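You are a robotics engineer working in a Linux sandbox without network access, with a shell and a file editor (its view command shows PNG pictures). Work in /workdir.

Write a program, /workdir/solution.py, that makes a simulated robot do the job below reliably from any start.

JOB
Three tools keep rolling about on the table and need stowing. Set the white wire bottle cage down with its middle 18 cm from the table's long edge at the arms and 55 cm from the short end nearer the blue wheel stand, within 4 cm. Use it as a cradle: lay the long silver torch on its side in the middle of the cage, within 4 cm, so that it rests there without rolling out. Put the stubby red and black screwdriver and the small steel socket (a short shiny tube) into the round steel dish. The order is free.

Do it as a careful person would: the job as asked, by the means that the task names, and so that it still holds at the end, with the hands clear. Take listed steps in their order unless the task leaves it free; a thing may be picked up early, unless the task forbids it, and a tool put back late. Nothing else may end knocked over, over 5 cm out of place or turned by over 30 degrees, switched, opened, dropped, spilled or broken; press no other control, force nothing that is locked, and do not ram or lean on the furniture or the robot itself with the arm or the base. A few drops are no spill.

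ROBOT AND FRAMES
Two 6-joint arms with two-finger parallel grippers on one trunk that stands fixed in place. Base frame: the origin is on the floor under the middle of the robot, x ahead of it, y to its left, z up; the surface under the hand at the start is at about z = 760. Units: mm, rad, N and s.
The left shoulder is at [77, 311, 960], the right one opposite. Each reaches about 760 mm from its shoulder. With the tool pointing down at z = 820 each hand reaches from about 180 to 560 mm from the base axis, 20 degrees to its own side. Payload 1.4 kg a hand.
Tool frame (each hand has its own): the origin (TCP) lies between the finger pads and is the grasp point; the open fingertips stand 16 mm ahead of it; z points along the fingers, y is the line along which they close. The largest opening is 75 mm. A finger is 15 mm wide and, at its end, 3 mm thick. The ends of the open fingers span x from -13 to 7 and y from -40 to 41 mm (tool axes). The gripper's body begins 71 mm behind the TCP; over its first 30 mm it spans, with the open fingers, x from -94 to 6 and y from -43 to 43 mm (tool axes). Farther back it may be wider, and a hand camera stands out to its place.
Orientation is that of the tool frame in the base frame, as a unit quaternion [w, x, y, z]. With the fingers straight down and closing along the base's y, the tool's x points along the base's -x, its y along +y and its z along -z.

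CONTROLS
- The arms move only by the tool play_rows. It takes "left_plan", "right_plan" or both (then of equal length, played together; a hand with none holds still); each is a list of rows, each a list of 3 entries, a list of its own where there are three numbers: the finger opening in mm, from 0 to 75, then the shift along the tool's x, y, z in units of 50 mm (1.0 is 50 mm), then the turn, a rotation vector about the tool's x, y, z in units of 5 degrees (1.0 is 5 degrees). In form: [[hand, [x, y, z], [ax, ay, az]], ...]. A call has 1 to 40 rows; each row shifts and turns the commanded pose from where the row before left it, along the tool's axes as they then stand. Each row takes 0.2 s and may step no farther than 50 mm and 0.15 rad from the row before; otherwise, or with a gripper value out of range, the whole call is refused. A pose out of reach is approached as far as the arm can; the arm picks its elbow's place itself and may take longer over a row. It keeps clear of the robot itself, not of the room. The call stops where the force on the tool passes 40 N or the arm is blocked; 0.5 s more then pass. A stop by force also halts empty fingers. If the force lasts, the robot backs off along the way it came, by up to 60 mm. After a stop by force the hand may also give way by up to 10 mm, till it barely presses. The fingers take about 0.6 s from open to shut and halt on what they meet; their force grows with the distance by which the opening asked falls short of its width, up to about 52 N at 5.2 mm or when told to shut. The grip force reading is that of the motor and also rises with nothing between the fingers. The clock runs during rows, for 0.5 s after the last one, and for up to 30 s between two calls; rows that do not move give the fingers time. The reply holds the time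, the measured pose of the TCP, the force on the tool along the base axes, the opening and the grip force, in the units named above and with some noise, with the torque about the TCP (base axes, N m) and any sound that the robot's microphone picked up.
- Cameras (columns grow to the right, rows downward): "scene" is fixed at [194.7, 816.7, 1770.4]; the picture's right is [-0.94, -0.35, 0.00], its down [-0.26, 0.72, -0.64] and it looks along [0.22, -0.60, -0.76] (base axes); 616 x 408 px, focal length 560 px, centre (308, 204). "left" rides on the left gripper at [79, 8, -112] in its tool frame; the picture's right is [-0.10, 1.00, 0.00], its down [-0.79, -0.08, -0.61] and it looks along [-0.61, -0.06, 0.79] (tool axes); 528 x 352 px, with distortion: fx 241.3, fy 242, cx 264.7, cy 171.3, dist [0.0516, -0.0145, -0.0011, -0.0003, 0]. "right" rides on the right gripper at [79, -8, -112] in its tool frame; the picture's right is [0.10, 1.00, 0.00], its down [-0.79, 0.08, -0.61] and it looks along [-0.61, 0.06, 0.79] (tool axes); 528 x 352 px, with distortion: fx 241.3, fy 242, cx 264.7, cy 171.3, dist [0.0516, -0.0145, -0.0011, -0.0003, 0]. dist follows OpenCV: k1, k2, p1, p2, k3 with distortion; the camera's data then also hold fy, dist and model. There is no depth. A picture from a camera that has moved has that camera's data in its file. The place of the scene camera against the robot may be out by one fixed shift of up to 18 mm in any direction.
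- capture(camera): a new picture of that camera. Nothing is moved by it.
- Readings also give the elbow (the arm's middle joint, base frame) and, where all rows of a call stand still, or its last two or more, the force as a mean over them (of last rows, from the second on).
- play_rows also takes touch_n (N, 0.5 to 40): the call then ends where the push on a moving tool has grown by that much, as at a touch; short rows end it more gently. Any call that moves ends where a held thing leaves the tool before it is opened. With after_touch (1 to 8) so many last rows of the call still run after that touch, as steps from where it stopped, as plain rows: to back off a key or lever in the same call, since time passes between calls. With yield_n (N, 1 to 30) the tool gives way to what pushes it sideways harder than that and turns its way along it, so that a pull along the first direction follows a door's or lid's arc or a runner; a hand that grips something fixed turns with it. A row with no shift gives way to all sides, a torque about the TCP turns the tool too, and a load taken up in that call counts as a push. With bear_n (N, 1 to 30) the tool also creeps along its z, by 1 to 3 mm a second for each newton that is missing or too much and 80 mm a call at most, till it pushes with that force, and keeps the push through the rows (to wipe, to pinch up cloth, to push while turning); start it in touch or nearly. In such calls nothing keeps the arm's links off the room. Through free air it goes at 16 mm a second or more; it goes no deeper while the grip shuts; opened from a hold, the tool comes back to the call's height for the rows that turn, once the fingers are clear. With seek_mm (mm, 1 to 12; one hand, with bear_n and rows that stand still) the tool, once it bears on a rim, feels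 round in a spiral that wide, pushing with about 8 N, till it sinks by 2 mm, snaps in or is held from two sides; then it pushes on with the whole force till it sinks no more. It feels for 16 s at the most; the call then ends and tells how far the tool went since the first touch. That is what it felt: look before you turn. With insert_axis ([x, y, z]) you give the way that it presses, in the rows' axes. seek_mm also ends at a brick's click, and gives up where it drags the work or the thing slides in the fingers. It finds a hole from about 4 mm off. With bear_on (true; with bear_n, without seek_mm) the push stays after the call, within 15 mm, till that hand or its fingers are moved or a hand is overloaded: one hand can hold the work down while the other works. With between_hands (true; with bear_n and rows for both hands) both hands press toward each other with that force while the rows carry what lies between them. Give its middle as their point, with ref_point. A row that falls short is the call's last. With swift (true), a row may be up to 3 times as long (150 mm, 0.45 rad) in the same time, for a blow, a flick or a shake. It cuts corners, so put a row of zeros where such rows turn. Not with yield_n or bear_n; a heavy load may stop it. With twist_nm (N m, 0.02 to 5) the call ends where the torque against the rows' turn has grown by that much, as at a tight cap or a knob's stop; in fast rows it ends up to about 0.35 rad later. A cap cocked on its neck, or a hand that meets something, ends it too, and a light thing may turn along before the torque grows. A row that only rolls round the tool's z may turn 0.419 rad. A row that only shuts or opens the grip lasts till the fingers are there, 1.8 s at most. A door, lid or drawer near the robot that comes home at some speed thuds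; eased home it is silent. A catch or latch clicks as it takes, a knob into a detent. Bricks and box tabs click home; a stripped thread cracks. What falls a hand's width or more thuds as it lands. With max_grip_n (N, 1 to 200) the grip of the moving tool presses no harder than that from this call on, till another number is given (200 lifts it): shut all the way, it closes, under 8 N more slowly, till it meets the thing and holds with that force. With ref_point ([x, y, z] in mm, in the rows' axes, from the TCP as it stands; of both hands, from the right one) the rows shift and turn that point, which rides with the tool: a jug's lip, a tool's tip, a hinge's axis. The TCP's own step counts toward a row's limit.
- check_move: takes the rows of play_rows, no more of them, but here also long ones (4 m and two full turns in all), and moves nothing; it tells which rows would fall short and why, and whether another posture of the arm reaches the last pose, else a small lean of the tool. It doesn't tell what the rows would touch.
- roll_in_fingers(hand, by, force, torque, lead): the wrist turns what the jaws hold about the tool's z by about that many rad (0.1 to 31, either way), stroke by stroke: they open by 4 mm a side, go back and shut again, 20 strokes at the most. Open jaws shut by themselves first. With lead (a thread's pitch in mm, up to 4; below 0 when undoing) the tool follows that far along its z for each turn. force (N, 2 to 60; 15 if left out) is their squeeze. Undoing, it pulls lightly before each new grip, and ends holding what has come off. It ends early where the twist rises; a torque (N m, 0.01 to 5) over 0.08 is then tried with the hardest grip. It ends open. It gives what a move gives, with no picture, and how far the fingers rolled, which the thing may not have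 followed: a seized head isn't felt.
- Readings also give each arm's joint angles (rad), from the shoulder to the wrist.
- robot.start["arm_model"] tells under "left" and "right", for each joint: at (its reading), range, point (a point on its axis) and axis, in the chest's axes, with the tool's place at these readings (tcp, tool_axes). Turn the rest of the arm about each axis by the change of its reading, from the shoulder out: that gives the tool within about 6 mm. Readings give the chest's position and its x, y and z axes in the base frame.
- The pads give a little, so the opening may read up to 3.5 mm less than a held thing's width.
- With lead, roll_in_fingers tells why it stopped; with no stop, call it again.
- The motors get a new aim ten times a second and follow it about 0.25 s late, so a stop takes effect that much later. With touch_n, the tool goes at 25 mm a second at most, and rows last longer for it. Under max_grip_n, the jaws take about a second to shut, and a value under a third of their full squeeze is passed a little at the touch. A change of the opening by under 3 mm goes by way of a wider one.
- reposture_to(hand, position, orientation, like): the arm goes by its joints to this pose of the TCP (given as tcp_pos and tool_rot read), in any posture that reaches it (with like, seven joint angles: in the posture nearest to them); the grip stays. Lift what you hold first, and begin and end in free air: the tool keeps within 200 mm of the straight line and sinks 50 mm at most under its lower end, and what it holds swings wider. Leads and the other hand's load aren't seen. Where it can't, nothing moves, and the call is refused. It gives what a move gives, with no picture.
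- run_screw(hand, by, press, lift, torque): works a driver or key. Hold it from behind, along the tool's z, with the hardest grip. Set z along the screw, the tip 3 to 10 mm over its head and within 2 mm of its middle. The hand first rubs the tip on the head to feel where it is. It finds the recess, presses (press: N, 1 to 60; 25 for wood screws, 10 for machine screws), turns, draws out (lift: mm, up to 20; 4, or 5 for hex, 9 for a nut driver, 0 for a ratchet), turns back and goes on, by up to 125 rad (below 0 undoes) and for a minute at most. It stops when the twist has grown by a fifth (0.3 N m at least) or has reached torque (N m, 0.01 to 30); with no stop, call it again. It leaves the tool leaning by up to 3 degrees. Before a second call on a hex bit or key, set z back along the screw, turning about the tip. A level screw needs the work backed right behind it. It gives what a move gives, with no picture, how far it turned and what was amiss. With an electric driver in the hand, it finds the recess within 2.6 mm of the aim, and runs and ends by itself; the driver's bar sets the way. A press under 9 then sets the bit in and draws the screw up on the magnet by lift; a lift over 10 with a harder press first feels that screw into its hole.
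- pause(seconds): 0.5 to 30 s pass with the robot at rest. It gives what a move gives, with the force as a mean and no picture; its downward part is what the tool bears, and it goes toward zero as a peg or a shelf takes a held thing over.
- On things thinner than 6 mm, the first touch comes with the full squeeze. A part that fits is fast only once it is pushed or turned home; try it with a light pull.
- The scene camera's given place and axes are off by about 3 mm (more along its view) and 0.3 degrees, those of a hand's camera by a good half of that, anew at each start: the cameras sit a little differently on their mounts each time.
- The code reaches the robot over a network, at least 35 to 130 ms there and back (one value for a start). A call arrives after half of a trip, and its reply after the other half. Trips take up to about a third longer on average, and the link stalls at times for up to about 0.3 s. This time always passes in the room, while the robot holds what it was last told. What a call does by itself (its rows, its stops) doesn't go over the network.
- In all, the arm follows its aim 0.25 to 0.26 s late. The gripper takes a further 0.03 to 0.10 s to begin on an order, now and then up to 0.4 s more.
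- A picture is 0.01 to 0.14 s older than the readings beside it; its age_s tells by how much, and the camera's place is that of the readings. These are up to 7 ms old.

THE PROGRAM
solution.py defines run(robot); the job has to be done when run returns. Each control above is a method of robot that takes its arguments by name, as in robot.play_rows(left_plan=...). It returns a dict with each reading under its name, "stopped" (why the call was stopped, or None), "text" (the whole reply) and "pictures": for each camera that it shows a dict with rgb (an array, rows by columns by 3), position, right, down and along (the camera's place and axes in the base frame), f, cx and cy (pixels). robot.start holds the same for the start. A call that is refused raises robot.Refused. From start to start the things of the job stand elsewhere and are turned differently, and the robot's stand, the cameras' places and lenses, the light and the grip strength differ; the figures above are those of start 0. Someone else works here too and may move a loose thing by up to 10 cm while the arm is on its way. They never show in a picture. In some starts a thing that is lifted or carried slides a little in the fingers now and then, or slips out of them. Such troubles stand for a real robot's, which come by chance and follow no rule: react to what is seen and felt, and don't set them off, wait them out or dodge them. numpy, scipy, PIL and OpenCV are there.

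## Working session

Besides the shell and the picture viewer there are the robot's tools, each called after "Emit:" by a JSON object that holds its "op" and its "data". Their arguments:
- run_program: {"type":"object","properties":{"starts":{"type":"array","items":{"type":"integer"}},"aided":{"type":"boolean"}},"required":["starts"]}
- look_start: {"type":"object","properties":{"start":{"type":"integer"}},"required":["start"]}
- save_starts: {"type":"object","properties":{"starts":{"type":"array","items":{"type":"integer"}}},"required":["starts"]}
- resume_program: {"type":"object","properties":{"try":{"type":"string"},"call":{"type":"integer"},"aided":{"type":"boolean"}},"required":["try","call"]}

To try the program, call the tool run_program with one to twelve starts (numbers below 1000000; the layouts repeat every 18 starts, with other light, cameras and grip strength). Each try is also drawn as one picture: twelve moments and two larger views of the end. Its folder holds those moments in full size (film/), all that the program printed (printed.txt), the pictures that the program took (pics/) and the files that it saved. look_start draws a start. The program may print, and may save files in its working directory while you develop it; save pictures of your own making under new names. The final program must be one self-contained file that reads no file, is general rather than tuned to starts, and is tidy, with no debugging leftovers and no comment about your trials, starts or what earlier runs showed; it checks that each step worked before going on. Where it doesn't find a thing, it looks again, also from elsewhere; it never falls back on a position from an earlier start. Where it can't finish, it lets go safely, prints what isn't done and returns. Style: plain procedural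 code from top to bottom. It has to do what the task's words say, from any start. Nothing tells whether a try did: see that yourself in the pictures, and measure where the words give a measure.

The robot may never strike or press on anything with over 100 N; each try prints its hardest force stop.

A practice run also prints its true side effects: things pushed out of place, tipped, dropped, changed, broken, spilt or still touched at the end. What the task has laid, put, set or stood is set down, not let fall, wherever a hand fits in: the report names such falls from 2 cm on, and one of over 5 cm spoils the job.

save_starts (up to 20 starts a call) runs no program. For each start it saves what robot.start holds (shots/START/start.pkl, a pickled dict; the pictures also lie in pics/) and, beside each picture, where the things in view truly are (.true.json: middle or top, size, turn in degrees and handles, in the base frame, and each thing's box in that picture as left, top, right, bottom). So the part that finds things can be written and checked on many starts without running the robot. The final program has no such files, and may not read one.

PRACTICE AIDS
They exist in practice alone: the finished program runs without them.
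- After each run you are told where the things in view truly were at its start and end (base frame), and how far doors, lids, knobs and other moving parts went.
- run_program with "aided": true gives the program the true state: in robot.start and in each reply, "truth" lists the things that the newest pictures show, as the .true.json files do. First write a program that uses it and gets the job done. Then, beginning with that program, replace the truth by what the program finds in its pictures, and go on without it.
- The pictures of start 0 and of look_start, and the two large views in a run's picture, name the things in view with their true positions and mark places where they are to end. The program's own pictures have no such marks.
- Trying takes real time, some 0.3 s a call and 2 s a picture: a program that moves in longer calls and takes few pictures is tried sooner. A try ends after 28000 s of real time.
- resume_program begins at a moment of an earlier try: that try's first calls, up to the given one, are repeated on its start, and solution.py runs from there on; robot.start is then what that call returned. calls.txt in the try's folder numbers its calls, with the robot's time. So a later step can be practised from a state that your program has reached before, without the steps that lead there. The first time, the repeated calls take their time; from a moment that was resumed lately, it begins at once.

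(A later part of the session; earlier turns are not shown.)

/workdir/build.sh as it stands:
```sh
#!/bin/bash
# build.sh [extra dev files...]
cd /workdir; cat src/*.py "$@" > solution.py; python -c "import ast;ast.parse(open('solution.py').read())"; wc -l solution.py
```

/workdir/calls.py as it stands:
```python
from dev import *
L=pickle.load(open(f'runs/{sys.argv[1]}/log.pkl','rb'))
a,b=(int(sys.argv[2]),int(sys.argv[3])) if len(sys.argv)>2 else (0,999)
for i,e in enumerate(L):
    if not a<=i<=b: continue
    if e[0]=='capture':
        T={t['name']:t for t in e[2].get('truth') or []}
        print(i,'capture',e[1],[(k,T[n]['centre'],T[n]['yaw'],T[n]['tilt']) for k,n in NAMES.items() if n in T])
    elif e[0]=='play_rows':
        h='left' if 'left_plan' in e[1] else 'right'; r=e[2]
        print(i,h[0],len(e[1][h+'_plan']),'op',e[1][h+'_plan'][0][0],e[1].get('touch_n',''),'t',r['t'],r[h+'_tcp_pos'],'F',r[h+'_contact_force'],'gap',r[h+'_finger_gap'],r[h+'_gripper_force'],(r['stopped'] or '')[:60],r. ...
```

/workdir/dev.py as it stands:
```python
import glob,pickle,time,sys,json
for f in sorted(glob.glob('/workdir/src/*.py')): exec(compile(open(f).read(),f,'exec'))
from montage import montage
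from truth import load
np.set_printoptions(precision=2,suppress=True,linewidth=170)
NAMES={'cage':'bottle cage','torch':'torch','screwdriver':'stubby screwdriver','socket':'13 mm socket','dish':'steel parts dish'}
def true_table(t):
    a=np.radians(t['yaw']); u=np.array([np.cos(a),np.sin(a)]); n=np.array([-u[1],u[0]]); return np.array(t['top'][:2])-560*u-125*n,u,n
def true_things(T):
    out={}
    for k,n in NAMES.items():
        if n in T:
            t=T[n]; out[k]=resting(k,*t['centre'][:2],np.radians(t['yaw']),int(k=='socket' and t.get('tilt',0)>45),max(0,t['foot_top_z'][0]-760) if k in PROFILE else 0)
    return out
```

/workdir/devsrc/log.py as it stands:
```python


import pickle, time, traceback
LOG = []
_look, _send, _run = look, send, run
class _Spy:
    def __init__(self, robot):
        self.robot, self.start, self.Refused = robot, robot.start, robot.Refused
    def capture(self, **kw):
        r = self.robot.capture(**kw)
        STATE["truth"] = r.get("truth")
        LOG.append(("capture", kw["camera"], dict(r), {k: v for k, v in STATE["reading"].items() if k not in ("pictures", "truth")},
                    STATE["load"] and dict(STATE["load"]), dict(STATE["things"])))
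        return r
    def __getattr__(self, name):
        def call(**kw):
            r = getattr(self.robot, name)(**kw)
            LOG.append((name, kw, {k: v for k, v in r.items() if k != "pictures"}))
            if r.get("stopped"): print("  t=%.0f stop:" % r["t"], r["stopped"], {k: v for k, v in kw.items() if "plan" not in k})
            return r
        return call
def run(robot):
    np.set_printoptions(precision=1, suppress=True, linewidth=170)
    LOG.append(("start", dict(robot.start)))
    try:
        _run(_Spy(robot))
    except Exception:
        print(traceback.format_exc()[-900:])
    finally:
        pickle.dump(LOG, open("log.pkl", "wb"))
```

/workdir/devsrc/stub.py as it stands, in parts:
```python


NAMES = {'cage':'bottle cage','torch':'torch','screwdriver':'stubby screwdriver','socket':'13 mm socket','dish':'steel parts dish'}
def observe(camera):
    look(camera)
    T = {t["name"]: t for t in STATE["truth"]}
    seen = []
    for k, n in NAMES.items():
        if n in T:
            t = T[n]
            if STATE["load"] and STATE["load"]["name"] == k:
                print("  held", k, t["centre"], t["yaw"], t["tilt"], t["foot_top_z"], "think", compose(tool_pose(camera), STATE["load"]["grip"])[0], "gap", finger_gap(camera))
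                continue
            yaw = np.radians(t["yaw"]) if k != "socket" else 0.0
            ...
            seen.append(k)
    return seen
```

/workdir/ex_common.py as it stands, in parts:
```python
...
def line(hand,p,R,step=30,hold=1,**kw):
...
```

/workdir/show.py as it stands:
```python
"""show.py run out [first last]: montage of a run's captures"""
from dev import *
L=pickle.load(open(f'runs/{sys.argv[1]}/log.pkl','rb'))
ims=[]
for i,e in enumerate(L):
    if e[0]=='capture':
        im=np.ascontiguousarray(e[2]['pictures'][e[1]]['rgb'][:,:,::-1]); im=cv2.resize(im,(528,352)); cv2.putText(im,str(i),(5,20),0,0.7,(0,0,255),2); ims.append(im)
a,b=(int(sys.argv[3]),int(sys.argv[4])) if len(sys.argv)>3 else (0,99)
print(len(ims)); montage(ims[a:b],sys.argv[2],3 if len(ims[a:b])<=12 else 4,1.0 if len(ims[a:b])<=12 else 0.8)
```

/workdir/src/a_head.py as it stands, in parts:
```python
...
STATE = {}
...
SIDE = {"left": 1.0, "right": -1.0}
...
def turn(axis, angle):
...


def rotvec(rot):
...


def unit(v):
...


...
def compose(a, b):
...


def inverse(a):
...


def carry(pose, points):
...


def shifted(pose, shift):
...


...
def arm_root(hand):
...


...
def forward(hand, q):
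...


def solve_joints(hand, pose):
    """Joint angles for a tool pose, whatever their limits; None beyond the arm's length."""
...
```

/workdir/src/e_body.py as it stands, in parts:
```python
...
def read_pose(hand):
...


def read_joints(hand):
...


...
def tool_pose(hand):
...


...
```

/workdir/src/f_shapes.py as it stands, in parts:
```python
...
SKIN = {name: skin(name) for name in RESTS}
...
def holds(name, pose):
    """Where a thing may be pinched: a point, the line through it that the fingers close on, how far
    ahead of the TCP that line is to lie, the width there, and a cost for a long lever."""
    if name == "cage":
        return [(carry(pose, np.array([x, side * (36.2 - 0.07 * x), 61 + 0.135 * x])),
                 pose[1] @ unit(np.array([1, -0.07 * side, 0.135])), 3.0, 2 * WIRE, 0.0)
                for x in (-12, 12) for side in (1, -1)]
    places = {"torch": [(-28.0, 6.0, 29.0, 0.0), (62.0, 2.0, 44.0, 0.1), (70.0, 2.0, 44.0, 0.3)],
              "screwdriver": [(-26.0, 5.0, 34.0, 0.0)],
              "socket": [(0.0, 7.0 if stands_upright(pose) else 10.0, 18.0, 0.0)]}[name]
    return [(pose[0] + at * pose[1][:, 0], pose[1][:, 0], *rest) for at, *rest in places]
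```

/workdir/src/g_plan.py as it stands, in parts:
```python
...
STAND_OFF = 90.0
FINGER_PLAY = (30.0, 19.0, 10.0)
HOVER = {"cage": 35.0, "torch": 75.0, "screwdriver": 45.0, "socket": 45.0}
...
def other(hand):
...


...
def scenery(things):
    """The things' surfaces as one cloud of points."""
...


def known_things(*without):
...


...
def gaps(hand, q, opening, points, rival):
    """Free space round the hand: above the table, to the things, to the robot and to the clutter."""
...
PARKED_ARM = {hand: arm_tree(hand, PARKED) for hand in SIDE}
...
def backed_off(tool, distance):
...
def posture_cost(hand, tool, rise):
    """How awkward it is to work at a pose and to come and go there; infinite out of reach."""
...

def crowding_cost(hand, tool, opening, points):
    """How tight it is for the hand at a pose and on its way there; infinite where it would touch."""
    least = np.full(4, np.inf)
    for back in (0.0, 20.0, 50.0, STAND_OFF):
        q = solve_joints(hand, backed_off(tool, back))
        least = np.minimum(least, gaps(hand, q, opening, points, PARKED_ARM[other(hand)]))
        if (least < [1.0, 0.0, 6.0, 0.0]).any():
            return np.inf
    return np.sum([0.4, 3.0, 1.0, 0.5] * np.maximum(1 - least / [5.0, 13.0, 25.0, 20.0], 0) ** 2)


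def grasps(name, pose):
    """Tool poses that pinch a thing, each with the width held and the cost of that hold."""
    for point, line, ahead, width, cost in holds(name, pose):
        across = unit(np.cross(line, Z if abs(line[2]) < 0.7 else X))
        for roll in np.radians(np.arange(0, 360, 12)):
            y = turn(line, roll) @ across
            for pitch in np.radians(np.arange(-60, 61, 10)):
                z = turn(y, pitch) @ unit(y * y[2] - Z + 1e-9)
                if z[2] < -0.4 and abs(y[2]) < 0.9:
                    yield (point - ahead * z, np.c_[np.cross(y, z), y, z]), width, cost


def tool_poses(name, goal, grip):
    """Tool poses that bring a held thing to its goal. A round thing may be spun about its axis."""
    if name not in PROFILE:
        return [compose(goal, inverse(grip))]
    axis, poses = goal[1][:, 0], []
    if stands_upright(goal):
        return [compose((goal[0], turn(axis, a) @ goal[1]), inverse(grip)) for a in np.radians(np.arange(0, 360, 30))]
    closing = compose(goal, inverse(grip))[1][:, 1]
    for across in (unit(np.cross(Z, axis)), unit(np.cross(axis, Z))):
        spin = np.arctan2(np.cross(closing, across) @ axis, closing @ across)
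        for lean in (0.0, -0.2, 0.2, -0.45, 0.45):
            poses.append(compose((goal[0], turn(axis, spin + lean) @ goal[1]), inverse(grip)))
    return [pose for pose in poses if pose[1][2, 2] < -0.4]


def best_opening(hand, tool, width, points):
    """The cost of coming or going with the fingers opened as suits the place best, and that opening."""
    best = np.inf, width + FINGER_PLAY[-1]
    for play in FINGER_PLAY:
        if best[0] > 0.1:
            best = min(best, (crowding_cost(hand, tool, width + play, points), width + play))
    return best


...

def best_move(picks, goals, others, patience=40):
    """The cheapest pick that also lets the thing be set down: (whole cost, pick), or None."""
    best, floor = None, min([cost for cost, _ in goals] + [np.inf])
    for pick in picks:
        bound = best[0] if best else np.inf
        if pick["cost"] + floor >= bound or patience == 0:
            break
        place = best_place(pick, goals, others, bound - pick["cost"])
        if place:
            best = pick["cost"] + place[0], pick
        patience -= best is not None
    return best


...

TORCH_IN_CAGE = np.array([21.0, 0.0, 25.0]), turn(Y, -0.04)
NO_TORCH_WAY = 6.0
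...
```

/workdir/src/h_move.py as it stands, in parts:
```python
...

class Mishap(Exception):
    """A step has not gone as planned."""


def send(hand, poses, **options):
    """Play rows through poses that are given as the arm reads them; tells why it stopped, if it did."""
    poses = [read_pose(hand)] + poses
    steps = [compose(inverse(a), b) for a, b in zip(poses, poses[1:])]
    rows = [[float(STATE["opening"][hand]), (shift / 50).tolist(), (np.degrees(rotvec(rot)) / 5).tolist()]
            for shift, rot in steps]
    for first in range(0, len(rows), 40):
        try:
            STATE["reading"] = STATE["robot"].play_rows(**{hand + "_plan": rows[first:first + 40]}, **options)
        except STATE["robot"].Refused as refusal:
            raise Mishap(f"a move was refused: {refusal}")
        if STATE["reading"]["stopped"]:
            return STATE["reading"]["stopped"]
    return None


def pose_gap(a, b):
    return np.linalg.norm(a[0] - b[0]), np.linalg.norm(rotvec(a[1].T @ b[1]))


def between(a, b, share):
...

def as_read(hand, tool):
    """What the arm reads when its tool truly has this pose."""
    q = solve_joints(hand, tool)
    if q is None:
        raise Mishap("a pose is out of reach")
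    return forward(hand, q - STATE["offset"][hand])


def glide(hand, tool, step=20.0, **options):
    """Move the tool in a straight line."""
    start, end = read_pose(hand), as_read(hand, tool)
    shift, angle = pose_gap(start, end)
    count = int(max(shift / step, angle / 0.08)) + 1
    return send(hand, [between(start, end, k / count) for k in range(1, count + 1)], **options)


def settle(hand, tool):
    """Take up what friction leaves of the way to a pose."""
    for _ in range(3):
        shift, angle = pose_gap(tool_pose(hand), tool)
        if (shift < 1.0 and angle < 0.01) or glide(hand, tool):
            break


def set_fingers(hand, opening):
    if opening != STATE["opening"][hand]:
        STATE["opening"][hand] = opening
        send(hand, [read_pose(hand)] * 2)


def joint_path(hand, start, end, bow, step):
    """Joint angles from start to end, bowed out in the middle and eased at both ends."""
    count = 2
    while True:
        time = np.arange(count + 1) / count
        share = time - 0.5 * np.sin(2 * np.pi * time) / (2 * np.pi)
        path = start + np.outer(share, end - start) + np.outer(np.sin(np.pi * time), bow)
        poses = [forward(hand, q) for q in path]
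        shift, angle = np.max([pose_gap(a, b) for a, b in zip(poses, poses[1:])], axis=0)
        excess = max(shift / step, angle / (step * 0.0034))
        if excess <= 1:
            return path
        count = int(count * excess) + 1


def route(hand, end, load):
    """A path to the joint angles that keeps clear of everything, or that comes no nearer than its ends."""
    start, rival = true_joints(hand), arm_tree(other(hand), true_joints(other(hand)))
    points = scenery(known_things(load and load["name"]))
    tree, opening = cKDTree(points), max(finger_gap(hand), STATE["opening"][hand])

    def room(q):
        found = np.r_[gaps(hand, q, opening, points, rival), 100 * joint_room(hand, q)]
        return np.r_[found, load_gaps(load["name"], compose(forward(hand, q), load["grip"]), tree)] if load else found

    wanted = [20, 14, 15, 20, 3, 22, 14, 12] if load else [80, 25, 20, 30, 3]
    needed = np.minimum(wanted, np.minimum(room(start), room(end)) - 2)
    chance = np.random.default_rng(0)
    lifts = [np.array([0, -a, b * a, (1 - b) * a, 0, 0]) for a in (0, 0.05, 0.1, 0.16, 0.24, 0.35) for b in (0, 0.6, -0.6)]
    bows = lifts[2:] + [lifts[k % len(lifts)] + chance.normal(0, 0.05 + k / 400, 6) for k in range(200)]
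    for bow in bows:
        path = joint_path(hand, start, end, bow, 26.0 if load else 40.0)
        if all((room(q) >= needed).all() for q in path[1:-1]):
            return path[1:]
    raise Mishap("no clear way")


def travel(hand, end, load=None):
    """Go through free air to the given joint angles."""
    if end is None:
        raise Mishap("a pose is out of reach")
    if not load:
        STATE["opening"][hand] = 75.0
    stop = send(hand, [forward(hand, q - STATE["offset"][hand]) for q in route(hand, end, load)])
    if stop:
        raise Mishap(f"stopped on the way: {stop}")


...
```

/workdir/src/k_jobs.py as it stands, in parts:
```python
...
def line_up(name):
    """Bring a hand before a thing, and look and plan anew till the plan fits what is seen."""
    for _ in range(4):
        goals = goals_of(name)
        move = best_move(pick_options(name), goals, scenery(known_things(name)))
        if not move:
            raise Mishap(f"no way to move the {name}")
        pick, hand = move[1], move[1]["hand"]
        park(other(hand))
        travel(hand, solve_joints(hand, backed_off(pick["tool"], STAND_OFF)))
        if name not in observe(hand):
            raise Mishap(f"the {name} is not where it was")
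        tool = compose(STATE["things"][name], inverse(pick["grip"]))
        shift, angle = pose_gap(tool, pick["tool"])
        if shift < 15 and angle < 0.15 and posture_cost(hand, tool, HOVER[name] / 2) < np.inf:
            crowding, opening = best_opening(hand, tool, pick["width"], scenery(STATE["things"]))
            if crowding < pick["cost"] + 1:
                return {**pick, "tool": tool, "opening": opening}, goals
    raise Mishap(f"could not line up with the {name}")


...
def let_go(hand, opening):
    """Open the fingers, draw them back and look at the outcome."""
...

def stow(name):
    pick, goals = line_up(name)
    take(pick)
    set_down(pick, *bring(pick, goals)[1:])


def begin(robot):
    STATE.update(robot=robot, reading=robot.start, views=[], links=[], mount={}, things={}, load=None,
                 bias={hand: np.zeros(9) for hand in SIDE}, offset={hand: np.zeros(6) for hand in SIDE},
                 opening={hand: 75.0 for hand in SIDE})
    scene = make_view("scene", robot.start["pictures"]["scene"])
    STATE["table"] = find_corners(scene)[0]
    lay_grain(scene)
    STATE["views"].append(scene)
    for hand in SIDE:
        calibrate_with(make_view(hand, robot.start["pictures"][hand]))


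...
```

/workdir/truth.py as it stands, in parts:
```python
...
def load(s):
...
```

View /workdir/v/a.png

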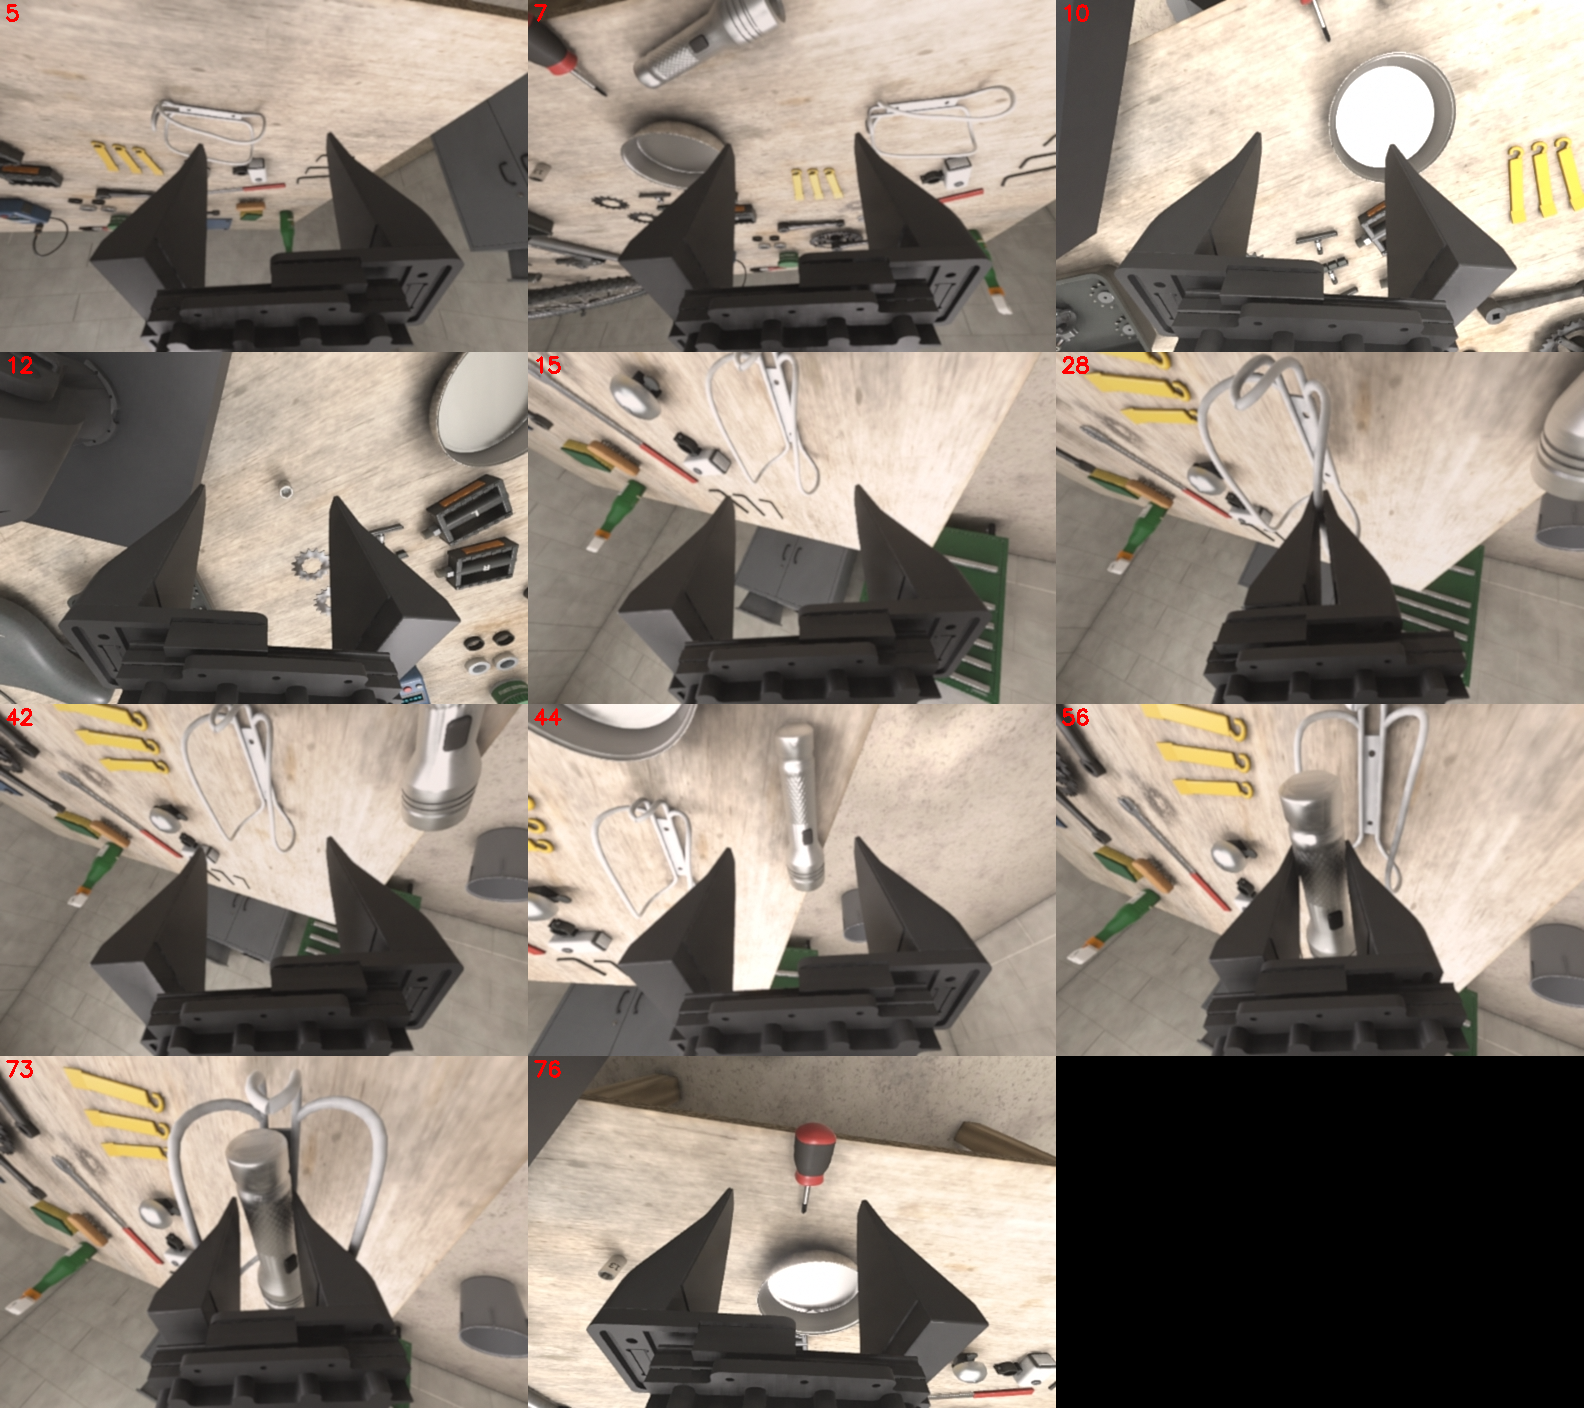

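```bash
cd /workdir
cat > t_lag.py <<'E'
from dev import *
np.set_printoptions(precision=0,suppress=True,linewidth=170,floatmode='fixed',formatter={'float':lambda x:'%4.0f'%x})
L=pickle.load(open(f'runs/{sys.argv[1]}/log.pkl','rb'))
STATE['reading']=L[0][1]; cmd={h:read_pose(h) for h in SIDE}; prev={h:read_joints(h) for h in SIDE}
for i,e in enumerate(L):
    if e[0]!='play_rows': continue
    h='left' if 'left_plan' in e[1] else 'right'
    c0=cmd[h]
    for o,s,w in e[1][h+'_plan']: cmd[h]=compose(cmd[h],(np.array(s)*50,turn(np.radians(np.array(w)*5),1.0)))
    STATE['reading']=e[2]; q=read_joints(h)
    if e[2]['stopped']:
        d=unit(cmd[h][0]-c0[0]); cmd[h]=(c0[0]+d*((read_pose(h)[0]-c0[0])@d),cmd[h][1])
    qc=solve_joints(h,cmd[h])
    print(i,h[0],'moved',1000*(q-prev[h]),'cmd-meas',1000*(qc-q),cmd[h][0]-read_pose(h)[0],'stop' if e[2]['stopped'] else '', 'r=%.0f'%np.linalg.norm((read_pose(h)[0]-arm_root(h))[:2]))
    prev[h]=q
E
python t_lag.py 009_start3
```

```text
1 l moved [-1131 -206  180   14  -11 -525] cmd-meas [  -7   -4   -1    1   -3   -6] [  -1    1    1]  r=246
2 r moved [-1072 -105   59  119   38 -515] cmd-meas [  -5   -9    9   -0    0   -6] [  -3    0    1]  r=231
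4 l moved [ 635  738 -690 -527 -230 -414] cmd-meas [   6    7    2  -13   -2   -6] [   2   -4   -3]  r=539
6 l moved [ 400 -157  194  116   85  -14] cmd-meas [   1  -14    2    5    4   -6] [  -1    1    6]  r=473
8 l moved [-1034 -585  471  417  140  407] cmd-meas [  -5   -7    1    6    3    3] [  -3    0    1]  r=250
9 r moved [ 670  283  -31 -169 -328 1313] cmd-meas [   3    7   -7    1  -10    7] [   2    3    0]  r=329
11 r moved [-385 -597  538   76  168 -320] cmd-meas [  -8   -0    7    3    6  -12] [  -3   -2   -1]  r=156
13 r moved [-292  292 -484  110  164 -988] cmd-meas [  -4   10  -10    3    4   -9] [   0   -3   -0]  r=221
14 l moved [ 903  695 -394 -920  164  947] cmd-meas [   6   13  -11   -9   11   10] [   3   -3   -3]  r=577
16 l moved [   1  157 -145  -30    4    4] cmd-meas [   4    8    3  -14    4   -2] [   1   -2   -4]  r=608
17 l moved [   0    2   19  -21   -2   -9] cmd-meas [   2    1   -0    1   -0   -2] [  -0   -1   -1]  r=607
18 l moved [  -3   -2    0    9   -4   -3] cmd-meas [   1   -6    1    2   -3   -3] [  -1   -1    3]  r=605
19 l moved [   0   -2    0    7    0    2] cmd-meas [   1  -11    1   -0   -4   -3] [   0   -1    6]  r=604
20 l moved [  -4   91 -103   -2   -3   -6] cmd-meas [  -3   -2    4  -10   -7   -3] [   2    1    2] stop r=621
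21 l moved [ -10   75  -87   -1   -9   -5] cmd-meas [  -3   27  -27    4   -6   -5] [   3    1   -7]  r=635
22 l moved [  -2   28  -33   20    0   -2] cmd-meas [  -1   32  -32    6   -3   -1] [   3    1   -8]  r=635
23 l moved [   2    2    0    0    0    0] cmd-meas [  -2   31  -29    2    0   -2] [   3    1   -9]  r=635
24 l moved [   0    0    0    0    0    0] cmd-meas [  -2   31  -29    2    0   -2] [   3    0   -9]  r=635
25 l moved [   0    0    0    0    0    0] cmd-meas [  -2   31  -29    2    0   -2] [   3    0   -9]  r=635
26 l moved [   0   -4  -16   42    2    0] cmd-meas [  -1   19  -52   16    0    0] [   7   -1    6]  r=631
27 l moved [ 305 -296  431  -29  251  383] cmd-meas [  -1   -6  -10  -24    5   -1] [   8   -3   10]  r=568
29 l moved [   6   -6    2  -13    0   10] cmd-meas [  -1  -16    6  -38    8   -3] [   7   -3   11]  r=571
30 l moved [   0  -14   16  -17    0    0] cmd-meas [   0  -10    3  -33   11   -3] [   6   -3    9]  r=572
31 l moved [   0    0   10  -10    0    0] cmd-meas [   1   -6   -7  -21   13   -3] [   6   -2    9]  r=571
32 l moved [   1    2   12  -30   11    0] cmd-meas [   0   21   -3  -27    4   -3] [   4   -1   -6]  r=574
33 l moved [   2   26    7   -9   -2    2] cmd-meas [  -4   21   -9  -22   -2   -5] [   5   -1   -5]  r=571
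34 l moved [  -3   28   20  -47   -3    0] cmd-meas [  -3   22   -7  -28   -5   -8] [   5   -2   -6]  r=572
35 l moved [  -2    0    8  -21   -6   -2] cmd-meas [  -1   20  -10  -13   -3   -9] [   3   -1   -6]  r=573
36 l moved [   5    0    0    4    2    2] cmd-meas [  -5   18  -11   -3   -2  -12] [   2    2   -6]  r=573
37 l moved [  -3    0   -5   12   -2   -2] cmd-meas [  -4   18   -8   -4    2  -13] [   2    2   -7]  r=572
38 l moved [   0    0    0    0    0   -5] cmd-meas [  -4   18   -8   -4    2   -8] [   2    2   -7]  r=572
39 l moved [  35 -108   72   68   16   29] cmd-meas [  -2   -5    2   -7    4    4] [   2    0    3]  r=549
40 l moved [  43 -138   43   94   19   58] cmd-meas [  -1  -10   18  -19    8   -4] [   1    2    2]  r=529
41 l moved [  -2   -3   11   -2    0   -2] cmd-meas [   1   -7    7  -17    8   -2] [   2   -0    3]  r=527
43 l moved [  32  174 -358  705 -249  407] cmd-meas [  -0   18   -4  -13   -3   -3] [   2   -2   -7]  r=467
45 l moved [  -4   49   94 -132  -14  -12] cmd-meas [  -9   25   -2  -13   -7  -11] [   3    2  -10]  r=467
46 l moved [ -10    9    9   -5  -11   -9] cmd-meas [  -8   20   -6  -10    2  -11] [   3    1   -8]  r=464
47 l moved [   2    2   -4    5    5   -5] cmd-meas [  -7   13   -1  -16    3   -6] [   4    1   -5]  r=463
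48 l moved [  -2   -2    2   -9   -1    2] cmd-meas [  -6    8   -1  -12    4   -3] [   4    0   -3]  r=465
49 l moved [ -18   47   79 -138    1  -11] cmd-meas [  -5   19   10  -26    5   -7] [   2    3  -11]  r=467
50 l moved [   0    7   21  -26    0   -7] cmd-meas [  -6   21    7  -19    7   -8] [   1    4  -11]  r=464
51 l moved [   0    0    1    2    0    0] cmd-meas [  -6   22    1  -11    9   -8] [   1    5  -11]  r=464
52 l moved [   0    0    0    2    0    0] cmd-meas [  -6   22    1  -13    9   -8] [   1    4  -11]  r=463
53 l moved [   0    0    0    3    0    0] cmd-meas [  -6   22    1  -16    9   -8] [   2    4  -10]  r=462
54 l moved [   0  -14  -41  103    0    0] cmd-meas [  -5  -20  -15   -6    9   -6] [  10   -3   12]  r=453
55 l moved [-190  136 -463 -218 -125 -394] cmd-meas [  -2   15  -39  -27    3   -6] [  13   -4    9]  r=601
57 l moved [  -2   44  -47   -7    7   -4] cmd-meas [  -7   11  -25  -43    5   -4] [  15   -2    7]  r=610
58 l moved [  -8    0    3  -14    0    0] cmd-meas [  -4    4   -6  -49    7   -5] [  12   -2    6]  r=612
59 l moved [   1    1   30  -21    0    0] cmd-meas [  -1   -9   -8  -42    8   -4] [  12   -3   13]  r=609
60 l moved [   4   -3    5   -2    5    0] cmd-meas [  -3  -21  -10  -34    4   -5] [  12   -3   21]  r=609
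61 l moved [  -2   16  107 -153   -2    0] cmd-meas [  -3   15  -18  -39    2   -7] [  10   -3    2]  r=614
62 l moved [   2   31   10  -16   -2   -3] cmd-meas [  -4   13  -17  -36    1   -5] [  10   -3    3]  r=611
63 l moved [  -2    0    5   -4    0    0] cmd-meas [  -3    7  -16  -32   -2   -2] [  10   -3    5]  r=610
64 l moved [   0    0   16  -12   -5    0] cmd-meas [  -3   -1  -26  -22    2   -0] [  12   -3   12]  r=608
65 l moved [  11    2   19  -40   18   15] cmd-meas [   5    6  -14  -26   -2    3] [   6   -6    5]  r=612
66 l moved [   3   -5   16  -19    7    2] cmd-meas [  10   17  -16  -11  -12    5] [   0   -8   -2]  r=612
67 l moved [   7    1    7    5   -9    9] cmd-meas [   6   28  -28   -0  -15   -1] [  -0   -7   -7]  r=610
68 l moved [   0    7  -16   14    0    0] cmd-meas [   4   33  -23   -5  -18   -9] [  -1   -5  -10]  r=610
69 l moved [   0    0    0   -2   -5    0] cmd-meas [   4   33  -23   -3  -13   -9] [  -1   -4  -11]  r=611
70 l moved [   7 -103  138   33    0   -2] cmd-meas [   1  -23  -18  -16   -6   -3] [   9   -7   21]  r=579
71 l moved [   2 -199  100   46   -2    5] cmd-meas [   2  -23  -14  -32    6    3] [  11   -6   22]  r=564
72 l moved [   5   -5   14    0    3    4] cmd-meas [  -3  -18  -28  -32    3   -1] [  14   -5   23]  r=561
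74 l moved [-1122 -750  455  735 -116 -1393] cmd-meas [  -5  -17   15  -23   -5   -1] [   1    1   -0]  r=249
75 r moved [1269  310  164 -487   -7 1395] cmd-meas [   5    2   23   -9   -0    5] [  -5   -2   -5]  r=326
77 r moved [  12   86   70 -158    0   16] cmd-meas [   4    1   23  -11    5   -0] [  -5   -4   -5]  r=332
78 r moved [   0    0   12   -7    7    1] cmd-meas [   1   -0   12   -4    1   -8] [  -3   -3   -2]  r=329
79 r moved [   0    0   -5    5   -2   -7] cmd-meas [  -2   -3    8   -3   -1   -9] [  -1   -2   -1]  r=330
80 r moved [  -2    0  -14    7    0    0] cmd-meas [  -3   -4   16   -8   -2  -11] [  -2   -3   -2]  r=333
81 r moved [   2  101   68 -176    0    2] cmd-meas [  -5    7   22  -15   -4  -13] [  -4   -5   -6]  r=335
82 r moved [  -2    9   12  -13    0    0] cmd-meas [  -6    6   17   -9   -7  -16] [  -4   -4   -4]  r=331
83 r moved [  -1    2    0   -3   -2   -9] cmd-meas [  -5    4    9    0   -7   -9] [  -3   -3   -2]  r=331
84 r moved [   0    1   -7   14    0    4] cmd-meas [  -4    1   10   -5   -5   -6] [  -2   -2   -2]  r=331
85 r moved [   0    0    0   -2    0   -2] cmd-meas [  -4    1   10   -3   -5   -4] [  -3   -2   -2]  r=331
86 r moved [   0   -1    0    0    0    5] cmd-meas [  -4    2   10   -3   -5   -9] [  -3   -2   -2]  r=331
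```

```bash
cd /workdir && python - <<'E'
s=open('src/g_plan.py').read()
a=s.index('def crowding_cost'); b=s.index('def grasps')
s=s[:a]+'''def crowding_cost(hand, way, opening, points):
    """How tight it is for the hand along a row of poses; infinite where it would touch."""
    least = np.full(4, np.inf)
    for tool in way:
        q = solve_joints(hand, tool)
        if q is None:
            return np.inf
        least = np.minimum(least, gaps(hand, q, opening, points, PARKED_ARM[other(hand)]))
        if (least < [1.0, 0.0, 6.0, 0.0]).any():
            return np.inf
    return np.sum([0.4, 3.0, 1.0, 0.5] * np.maximum(1 - least / [5.0, 13.0, 25.0, 20.0], 0) ** 2)


'''+s[b:]
a=s.index('def best_opening'); b=s.index('def best_move')
s=s[:a]+'''def best_opening(pick, tool, others):
    """The cost of lifting or lowering a thing at a pose and of coming or going with open fingers,
    and the opening that suits the place best."""
    hand, width = pick["hand"], pick["width"]
    holding_cost = crowding_cost(hand, [shifted(tool, rise * Z) for rise in (12, 25, 40)], width, others)
    points = np.vstack([others, carry(compose(tool, pick["grip"]), SKIN[pick["name"]])])
    way, best = [backed_off(tool, back) for back in (0, 12, 25, 45, STAND_OFF)], (np.inf, width + FINGER_PLAY[-1])
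    for play in FINGER_PLAY:
        if best[0] > 0.1 and holding_cost < np.inf:
            best = min(best, (crowding_cost(hand, way, width + play, points), width + play))
    return max(best[0], holding_cost), best[1]


def pick_options(name):
    """All ways to grasp a thing, the cheapest first."""
    pose, others, options = STATE["things"][name], scenery(known_things(name)), []
    for tool, width, lever in grasps(name, pose):
        for hand in SIDE:
            pick = {"name": name, "hand": hand, "tool": tool, "grip": compose(inverse(tool), pose), "width": width}
            cost = lever + posture_cost(hand, tool, HOVER[name] / 2)
            if cost < np.inf:
                crowding, opening = best_opening(pick, tool, others)
                if crowding < np.inf:
                    options.append({**pick, "opening": opening, "cost": cost + crowding})
    return sorted(options, key=lambda option: option["cost"])


def best_place(pick, goals, others, bound=np.inf):
    """The cheapest way under the bound to set a grasped thing down at one of the goals, which are
    pairs of cost and pose: (cost, tool pose, opening), or None."""
    name, best = pick["name"], None
    options = [(cost + posture_cost(pick["hand"], tool, HOVER[name]), tool)
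               for cost, goal in goals if cost < bound for tool in tool_poses(name, goal, pick["grip"])]
    for cost, tool in sorted(options, key=lambda option: option[0]):
        if cost >= bound:
            break
        crowding, opening = best_opening(pick, tool, others)
        if cost + crowding < bound:
            bound, best = cost + crowding, (cost + crowding, tool, opening)
    return best


'''+s[b:]
s=s.replace('for lean in (0.0, -0.2, 0.2, -0.45, 0.45):','for lean in (0.0, -0.15, 0.15, -0.3, 0.3):')
open('src/g_plan.py','w').write(s)
E
export OMP_NUM_THREADS=1; (python t_plan.py 0 9 > v/p1.txt 2>&1 & python t_plan.py 9 18 > v/p2.txt 2>&1; wait); cat v/p1.txt v/p2.txt
```

```text
0  | cage l 2.9 (38, 24) o35 g14,180 > (38, 24) g62 5s | torc l 0.9 (0, 0) x70 o74 g12,58 > (17, -17) g9 2s | scre r 0.7 (10, 0) o64 g13,46 > (10, 0) g9 4s | sock r 0.2 (10, 0) o48 g13,65 > (10, 0) g10 7s
1  | cage l 3.5 (37, 36) o35 g13,176 > (37, 36) g28 4s | torc l 1.2 (0, 0) x70 o74 g12,163 > (17, 17) g8 2s | scre r 0.6 (0, 0) o64 g13,39 > (0, 0) g9 2s | sock r 0.2 (10, 0) o48 g13,33 > (10, 0) g10 3s
2  | cage l 0.5 (10, 0) o35 g14,190 > (10, 0) g102 11s | torc l 0.5 (0, 0) x70 o74 g11,65 > (1, 0) g10 2s | scre l 0.7 (0, 0) o64 g13,20 > (0, 0) g9 5s | sock l 0.2 (10, 0) o48 g13,42 > (10, 0) g10 3s
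3  | cage l 4.7 (48, -47) o35 g15,179 > (48, -47) g36 4s | torc l 0.9 (0, 0) x70 o74 g12,214 > (17, -17) g9 2s | scre r 0.6 (0, 0) o64 g13,31 > (0, 0) g9 4s | sock r 0.2 (10, 0) o48 g13,48 > (10, 0) g10 5s
4  | cage l 4.0 (26, 24) o35 g14,185 > (26, 24) g53 3s | torc l 2.5 (10, 0) x69 o74 g12,184 > (19, 17) g4 1s | scre r 0.6 (0, 0) o64 g13,31 > (0, 0) g9 4s | sock r 0.2 (10, 0) o48 g13,108 > (10, 0) g10 7s
5  | cage l 1.2 (15, -12) o35 g15,203 > (15, -12) g62 6s | torc l 0.9 (10, 0) x69 o74 g12,197 > (12, 9) g8 2s | scre r 0.6 (0, 0) o64 g13,23 > (0, 0) g9 4s | sock r 2.3 (10, 0) o48 g13,10 > (10, 0) g3 1s
6  | cage l 4.1 (0, 0) o35 g15,158 > (0, 0) g83 4s | torc l 4.1 (16, -12) x-28 o48 g7,10 > (9, 0) g1 1s | scre l 3.5 (0, 0) o44 g3,10 > (9, 9) g8 3s | sock l 0.2 (10, 0) o48 g13,70 > (10, 0) g11 4s
7  | cage l 1.6 (24, -24) o35 g14,195 > (24, -24) g54 5s | torc l 0.6 (0, 0) x70 o74 g12,222 > (9, -9) g10 2s | scre r 1.1 (0, 0) o64 g13,14 > (9, 9) g8 3s | sock r 0.6 (10, 0) o48 g13,11 > (10, 0) g10 4s
8  | cage l 2.3 (23, 12) o35 g15,174 > (23, 12) g35 3s | torc l 1.2 (10, 0) x69 o74 g12,202 > (19, -17) g8 1s | scre r 1.2 (10, 0) o64 g13,8 > (10, 0) g9 2s | sock r 2.2 (10, 0) o48 g13,14 > (10, 0) g6 2s
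9  | cage l 2.1 (32, -12) o35 g14,196 > (32, -12) g56 5s | torc l 1.3 (10, 0) x69 o74 g12,203 > (19, 17) g8 2s | scre r 0.8 (10, 0) o64 g11,21 > (10, 0) g9 2s | sock r 0.5 (20, 0) o48 g11,19 > (20, 0) g12 3s
10  | cage l 5.3 (45, 24) o35 g14,201 > (45, 24) g30 6s | torc r 3.4 (30, 0) x71 o74 g12,103 > (32, 9) g2 2s | scre r 0.7 (10, 0) o64 g13,111 > (10, 0) g8 4s | sock r 0.2 (10, 0) o48 g13,76 > (10, 0) g10 6s
11  | cage l 1.8 (12, 12) o35 g15,199 > (12, 12) g52 6s | torc l 1.3 (10, 0) x69 o74 g12,101 > (19, 17) g8 2s | scre r 1.3 (10, 0) o53 g7,22 > (10, 0) g9 1s | sock r 0.2 (10, 0) o48 g12,65 > (10, 0) g11 4s
12  | cage l 0.6 (0, 0) o35 g14,202 > (0, 0) g105 11s | torc l 0.5 (0, 0) x70 o74 g12,19 > (1, 0) g10 2s | scre l 0.7 (10, 0) o64 g13,58 > (10, 0) g8 4s | sock l 0.4 (20, 0) o48 g13,137 > (20, 0) g13 3s
13  | cage l 1.2 (15, 12) o35 g14,178 > (15, 12) g57 6s | torc l 0.9 (0, 0) x70 o74 g12,132 > (17, 17) g9 2s | scre r 1.3 (10, 0) o53 g7,82 > (10, 0) g8 3s | sock r 0.4 (10, 0) o48 g13,20 > (10, 0) g9 4s
14  | cage l 2.2 (41, 12) o35 g14,196 > (41, 12) g53 6s | torc l 1.0 (0, 0) x70 o74 g12,128 > (17, -17) g9 2s | scre r 0.8 (10, 0) o64 g13,20 > (10, 0) g9 1s | sock r 0.3 (10, 0) o48 g13,20 > (10, 0) g10 3s
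15  | cage l 0.5 (0, 0) o35 g15,179 > (0, 0) g65 10s | torc l 0.5 (0, 0) x70 o74 g12,55 > (1, 0) g10 2s | scre l 0.7 (10, 0) o64 g13,60 > (10, 0) g8 4s | sock l 0.2 (10, 0) o48 g13,187 > (10, 0) g10 3s
16  | cage l 5.5 (54, 24) o35 g15,165 > (54, 24) g11 5s | torc r 2.9 (30, 0) x71 o74 g12,115 > (31, 0) g2 2s | scre r 0.7 (10, 0) o64 g13,30 > (10, 0) g9 2s | sock r 0.2 (10, 0) o48 g13,108 > (10, 0) g10 9s
17  | cage l 0.6 (0, 0) o35 g15,83 > (0, 0) g68 10s | torc l 0.6 (0, 0) x70 o74 g12,16 > (1, 0) g10 1s | scre l 1.1 (0, 0) o64 g13,15 > (9, 9) g8 3s | sock l 0.3 (10, 0) o48 g13,35 > (10, 0) g10 6s
```

```bash
cd /workdir && python - <<'E'
s=open('src/f_shapes.py').read()
s=s.replace('[(-28.0, 6.0, 29.0, 0.0), (62.0, 2.0, 44.0, 0.1), (70.0, 2.0, 44.0, 0.3)]','[(-28.0, 6.0, 29.0, 0.0), (66.0, 2.0, 44.0, 0.1), (75.0, 2.0, 44.0, 0.4)]')
open('src/f_shapes.py','w').write(s)
s=open('src/g_plan.py').read()
s=s.replace('np.array([21.0, 0.0, 25.0])','np.array([23.0, 0.0, 25.0])')
open('src/g_plan.py','w').write(s)
s=open('src/h_move.py').read()
a=s.index('def send'); b=s.index('def pose_gap')
s=s[:a]+'''def send(hand, path, **options):
    """Play rows through joint angles as the arm reads them; tells why the arm stopped, if it did.
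    A joint that turns back first has to be driven through its friction, so that much is added."""
    start, slack = read_joints(hand), STATE["slack"][hand]
    poses, taken = [forward(hand, start)], np.zeros(6)
    for before, q in zip([start] + list(path), path):
        moving = np.abs(q - before) > 0.002
        taken = np.where(moving, np.sign(q - before) * FRICTION - slack, taken)
        poses.append(forward(hand, q + taken))
    steps = [compose(inverse(a), b) for a, b in zip(poses, poses[1:])]
    rows = [[float(STATE["opening"][hand]), (shift / 50).tolist(), (np.degrees(rotvec(rot)) / 5).tolist()]
            for shift, rot in steps]
    for first in range(0, len(rows), 40):
        try:
            STATE["reading"] = STATE["robot"].play_rows(**{hand + "_plan": rows[first:first + 40]}, **options)
        except STATE["robot"].Refused as refusal:
            raise Mishap(f"a move was refused: {refusal}")
        if STATE["reading"]["stopped"]:
            STATE["slack"][hand] = np.zeros(6)
            return STATE["reading"]["stopped"]
    STATE["slack"][hand] = np.clip(slack + taken + path[-1] - read_joints(hand), -FRICTION, FRICTION)
    return None


'''+s[b:]
a=s.index('def as_read'); b=s.index('def settle')
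s=s[:a]+'''def glide(hand, tool, step=20.0, **options):
    """Move the tool in a straight line."""
    start = tool_pose(hand)
    shift, angle = pose_gap(start, tool)
    count = int(max(shift / step, angle / 0.08)) + 1
    path = [solve_joints(hand, between(start, tool, k / count)) for k in range(1, count + 1)]
    if any(q is None for q in path):
        raise Mishap("a pose is out of reach")
    return send(hand, np.array(path) - STATE["offset"][hand], **options)


'''+s[b:]
s=s.replace('send(hand, [read_pose(hand)] * 2)','send(hand, [read_joints(hand)] * 2)')
s=s.replace('send(hand, [forward(hand, q - STATE["offset"][hand]) for q in route(hand, end, load)])','send(hand, route(hand, end, load) - STATE["offset"][hand])')
s=s.replace('''class Mishap''','''FRICTION = np.array([0.004, 0.008, 0.006, 0.006, 0.003, 0.005])


class Mishap''')
s=s.replace('(shift < 1.0 and angle < 0.01)','(shift < 1.5 and angle < 0.015)')
s=s.replace('26.0 if load else 40.0','26.0 if load else 36.0').replace('angle / (step * 0.0034)','angle / (step * 0.0033)')
open('src/h_move.py','w').write(s)
s=open('src/k_jobs.py').read()
s=s.replace('opening={hand: 75.0 for hand in SIDE})','opening={hand: 75.0 for hand in SIDE}, slack={hand: np.zeros(6) for hand in SIDE})')
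s=s.replace('best_opening(hand, tool, pick["width"], scenery(STATE["things"]))','best_opening(pick, tool, scenery(known_things(name)))')
s=s.replace('''        stow(name)
''','''        for _ in range(3):
            try:
                stow(name)
                break
            except Mishap as m:
                print(m)
                hand = min(SIDE, key=lambda h: tool_pose(h)[0][2])
                let_go(hand, 60.0)
''').replace('''    pick, goals = line_up(name)
''','''    pick, goals = line_up(name)
    print(name, pick["hand"], inverse(pick["grip"])[0], pick["tool"][1][2], pick["cost"])
''')
open('src/k_jobs.py','w').write(s)
E
./build.sh devsrc/stub.py devsrc/log.py
```

```text
1122 solution.py
```

Emit:
{"op": "run_program", "data": {"starts": [0,2], "aided": true}}

```text
start 0: the simulator could not run this start; take another

start 2: the simulator could not run this start; take another
```

Emit:
{"op": "run_program", "data": {"starts": [18], "aided": true}}

```text
start 18: the program ran to its end; ended at 115 s after 61 calls; force stops 0; side effects: none; picture: runs/011_start18/film.png
truly, at the start (base frame, mm): bottle cage middle [722.0, 216.0, 794.0], turned 103.0 degrees; table front strip top [534.0, 18.0, 760.0], turned -135.0 degrees; torch middle [400.0, 18.0, 782.0], turned -145.0 degrees; stubby screwdriver middle [278.0, -117.0, 776.0], turned -70.0 degrees; parts dish top [472.0, -152.0, 774.0], turned -45.0 degrees; 13 mm socket middle [354.0, -214.0, 774.0], turned 31.0 degrees; steel parts dish middle [472.0, -152.0, 781.0], turned -45.0 degrees; worn brake pad middle [448.0, -367.0, 765.0], turned -145.0 degrees; left pedal middle [537.0, -283.0, 772.0], turned -123.0 degrees; left pedal spindle middle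 [507.0, -330.0, 772.0], turned to -0.0 degrees (shut 0.0, open 360.0)
truly, at the end (base frame, mm): bottle cage middle [591.0, -38.0, 794.0], turned 55.0 degrees; table front strip top [534.0, 18.0, 760.0], turned -135.0 degrees; torch middle [564.0, 24.0, 782.0], turned 67.0 degrees; stubby screwdriver middle [278.0, -117.0, 776.0], turned -70.0 degrees; parts dish top [472.0, -152.0, 774.0], turned -45.0 degrees; 13 mm socket middle [354.0, -214.0, 774.0], turned 31.0 degrees; 16-tooth sprocket middle [368.0, -452.0, 761.0], turned -135.0 degrees; jockey wheel middle [176.0, -565.0, 767.0], turned -115.0 degrees; jockey wheel middle [221.0, -620.0, 767.0], turned -135.0 degrees; worn brake pad middle [448.0, -367.0, 765.0], turned -145.0 degrees; 18-tooth sprocket middle [442.0, -513.0, 761.0], turned -115.0 degrees; derailleur clamp band middle [133.0, -626.0, 790.0], turned to 0.0 degrees (shut 0.0, open 100.0); gear tray middle [142.0, -623.0, 777.0], turned 125.0 degrees; bell lever middle [773.0, -41.0, 777.0], turned to -0.0 degrees (shut 0.0, open 20.0); steel parts dish middle [472.0, -152.0, 781.0], turned -45.0 degrees; new brake pad middle [489.0, -409.0, 765.0], turned -136.0 degrees
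truly, parts that move: left pedal spindle turns from 0 (shut) to 360 (open) degrees: -0 at the start, -0 to -0 on the way, -0 at the end; derailleur cage slides from 0 (shut) to 12 (open) mm: -0 at the start, -0 to -0 on the way, -0 at the end; right pedal spindle turns from 0 (shut) to 360 (open) degrees: -0 at the start, -0 to -0 on the way, -0 at the end; derailleur clamp band turns from 0 (shut) to 100 (open) degrees: 0 at the start, 0 to 0 on the way, 0 at the end; bell lever turns from 0 (shut) to 20 (open) degrees: -0 at the start, -0 to -0 on the way, -0 at the end; lamp key slides from 0 (shut) to 2 (open) mm: -0 at the start, -0 to -0 on the way, -0 at the end
cage left [13.6 36.2 65. ] [-0.5  0.4 -0.8] 1.163372655461533
  t=41 stop: stopped in row 2 (left hand): the force on the tool changed by as much as was asked; the commanded pose now lies on the row's line, as far along as the tool got {'touch_n': 15.0}
  held cage [561.0, -1.0, 803.0] 94.0 35 [747.0, 860.0] think [585.5 -15.  799.3] gap 3.4
  t=70 stop: stopped in row 2 (left hand): the arm was blocked; the commanded pose is now the measured one {}
torch left [75.5  0.   1.9] [ 0.2 -0.  -1. ] 0.4348996123325461
  held torch [560.0, 14.0, 856.0] 90.0 11 [824.0, 889.0] think [570.6  20.1 860.2] gap 43.3
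no way to set the torch down at its goal
no way to move the torch
Traceback (most recent call last):
  File "solution.py", line 1067, in run
    stow(name)
    ~~~~^^^^^^
  File "solution.py", line 1031, in stow
    pick, goals = line_up(name)
                  ~~~~~~~^^^^^^
  File "solution.py", line 939, in line_up
    raise Mishap(f"no way to move the {name}")
<run_path>.Mishap: no way to move the torch

During handling of the above exception, another exception occurred:

Traceback (most recent call last):
  File "solution.py", line 1118, in run
    _run(_Spy(robot))
    ~~~~^^^^^^^^^^^^^
  File "solution.py", line 1072, in run
    let_go(hand, 60.0)
    ~~~~~~^^^^^^^^^^^^
  File "solution.py", line 1024, in let_go
    glide(hand, backed_off(tool, 45.0), 10.0)
    ~~~~~^^^^^^^^^^^^^^^^^^^^^^^^^^^^^^^^^^^^
  File "solution.py", line 831, in glide
    raise Mishap("a pose is out of reach")
<run_path>.Mishap: a pose is out of reach
```

```bash
cd /workdir; ls runs; free -m | head -2
```

```text
002_start6
003_start6
004_start15
005_start0
009_start3
010_start0
010_start2
011_start18
               total        used        free      shared  buff/cache   available
Mem:            3984         270        3755          13         165        3714
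```

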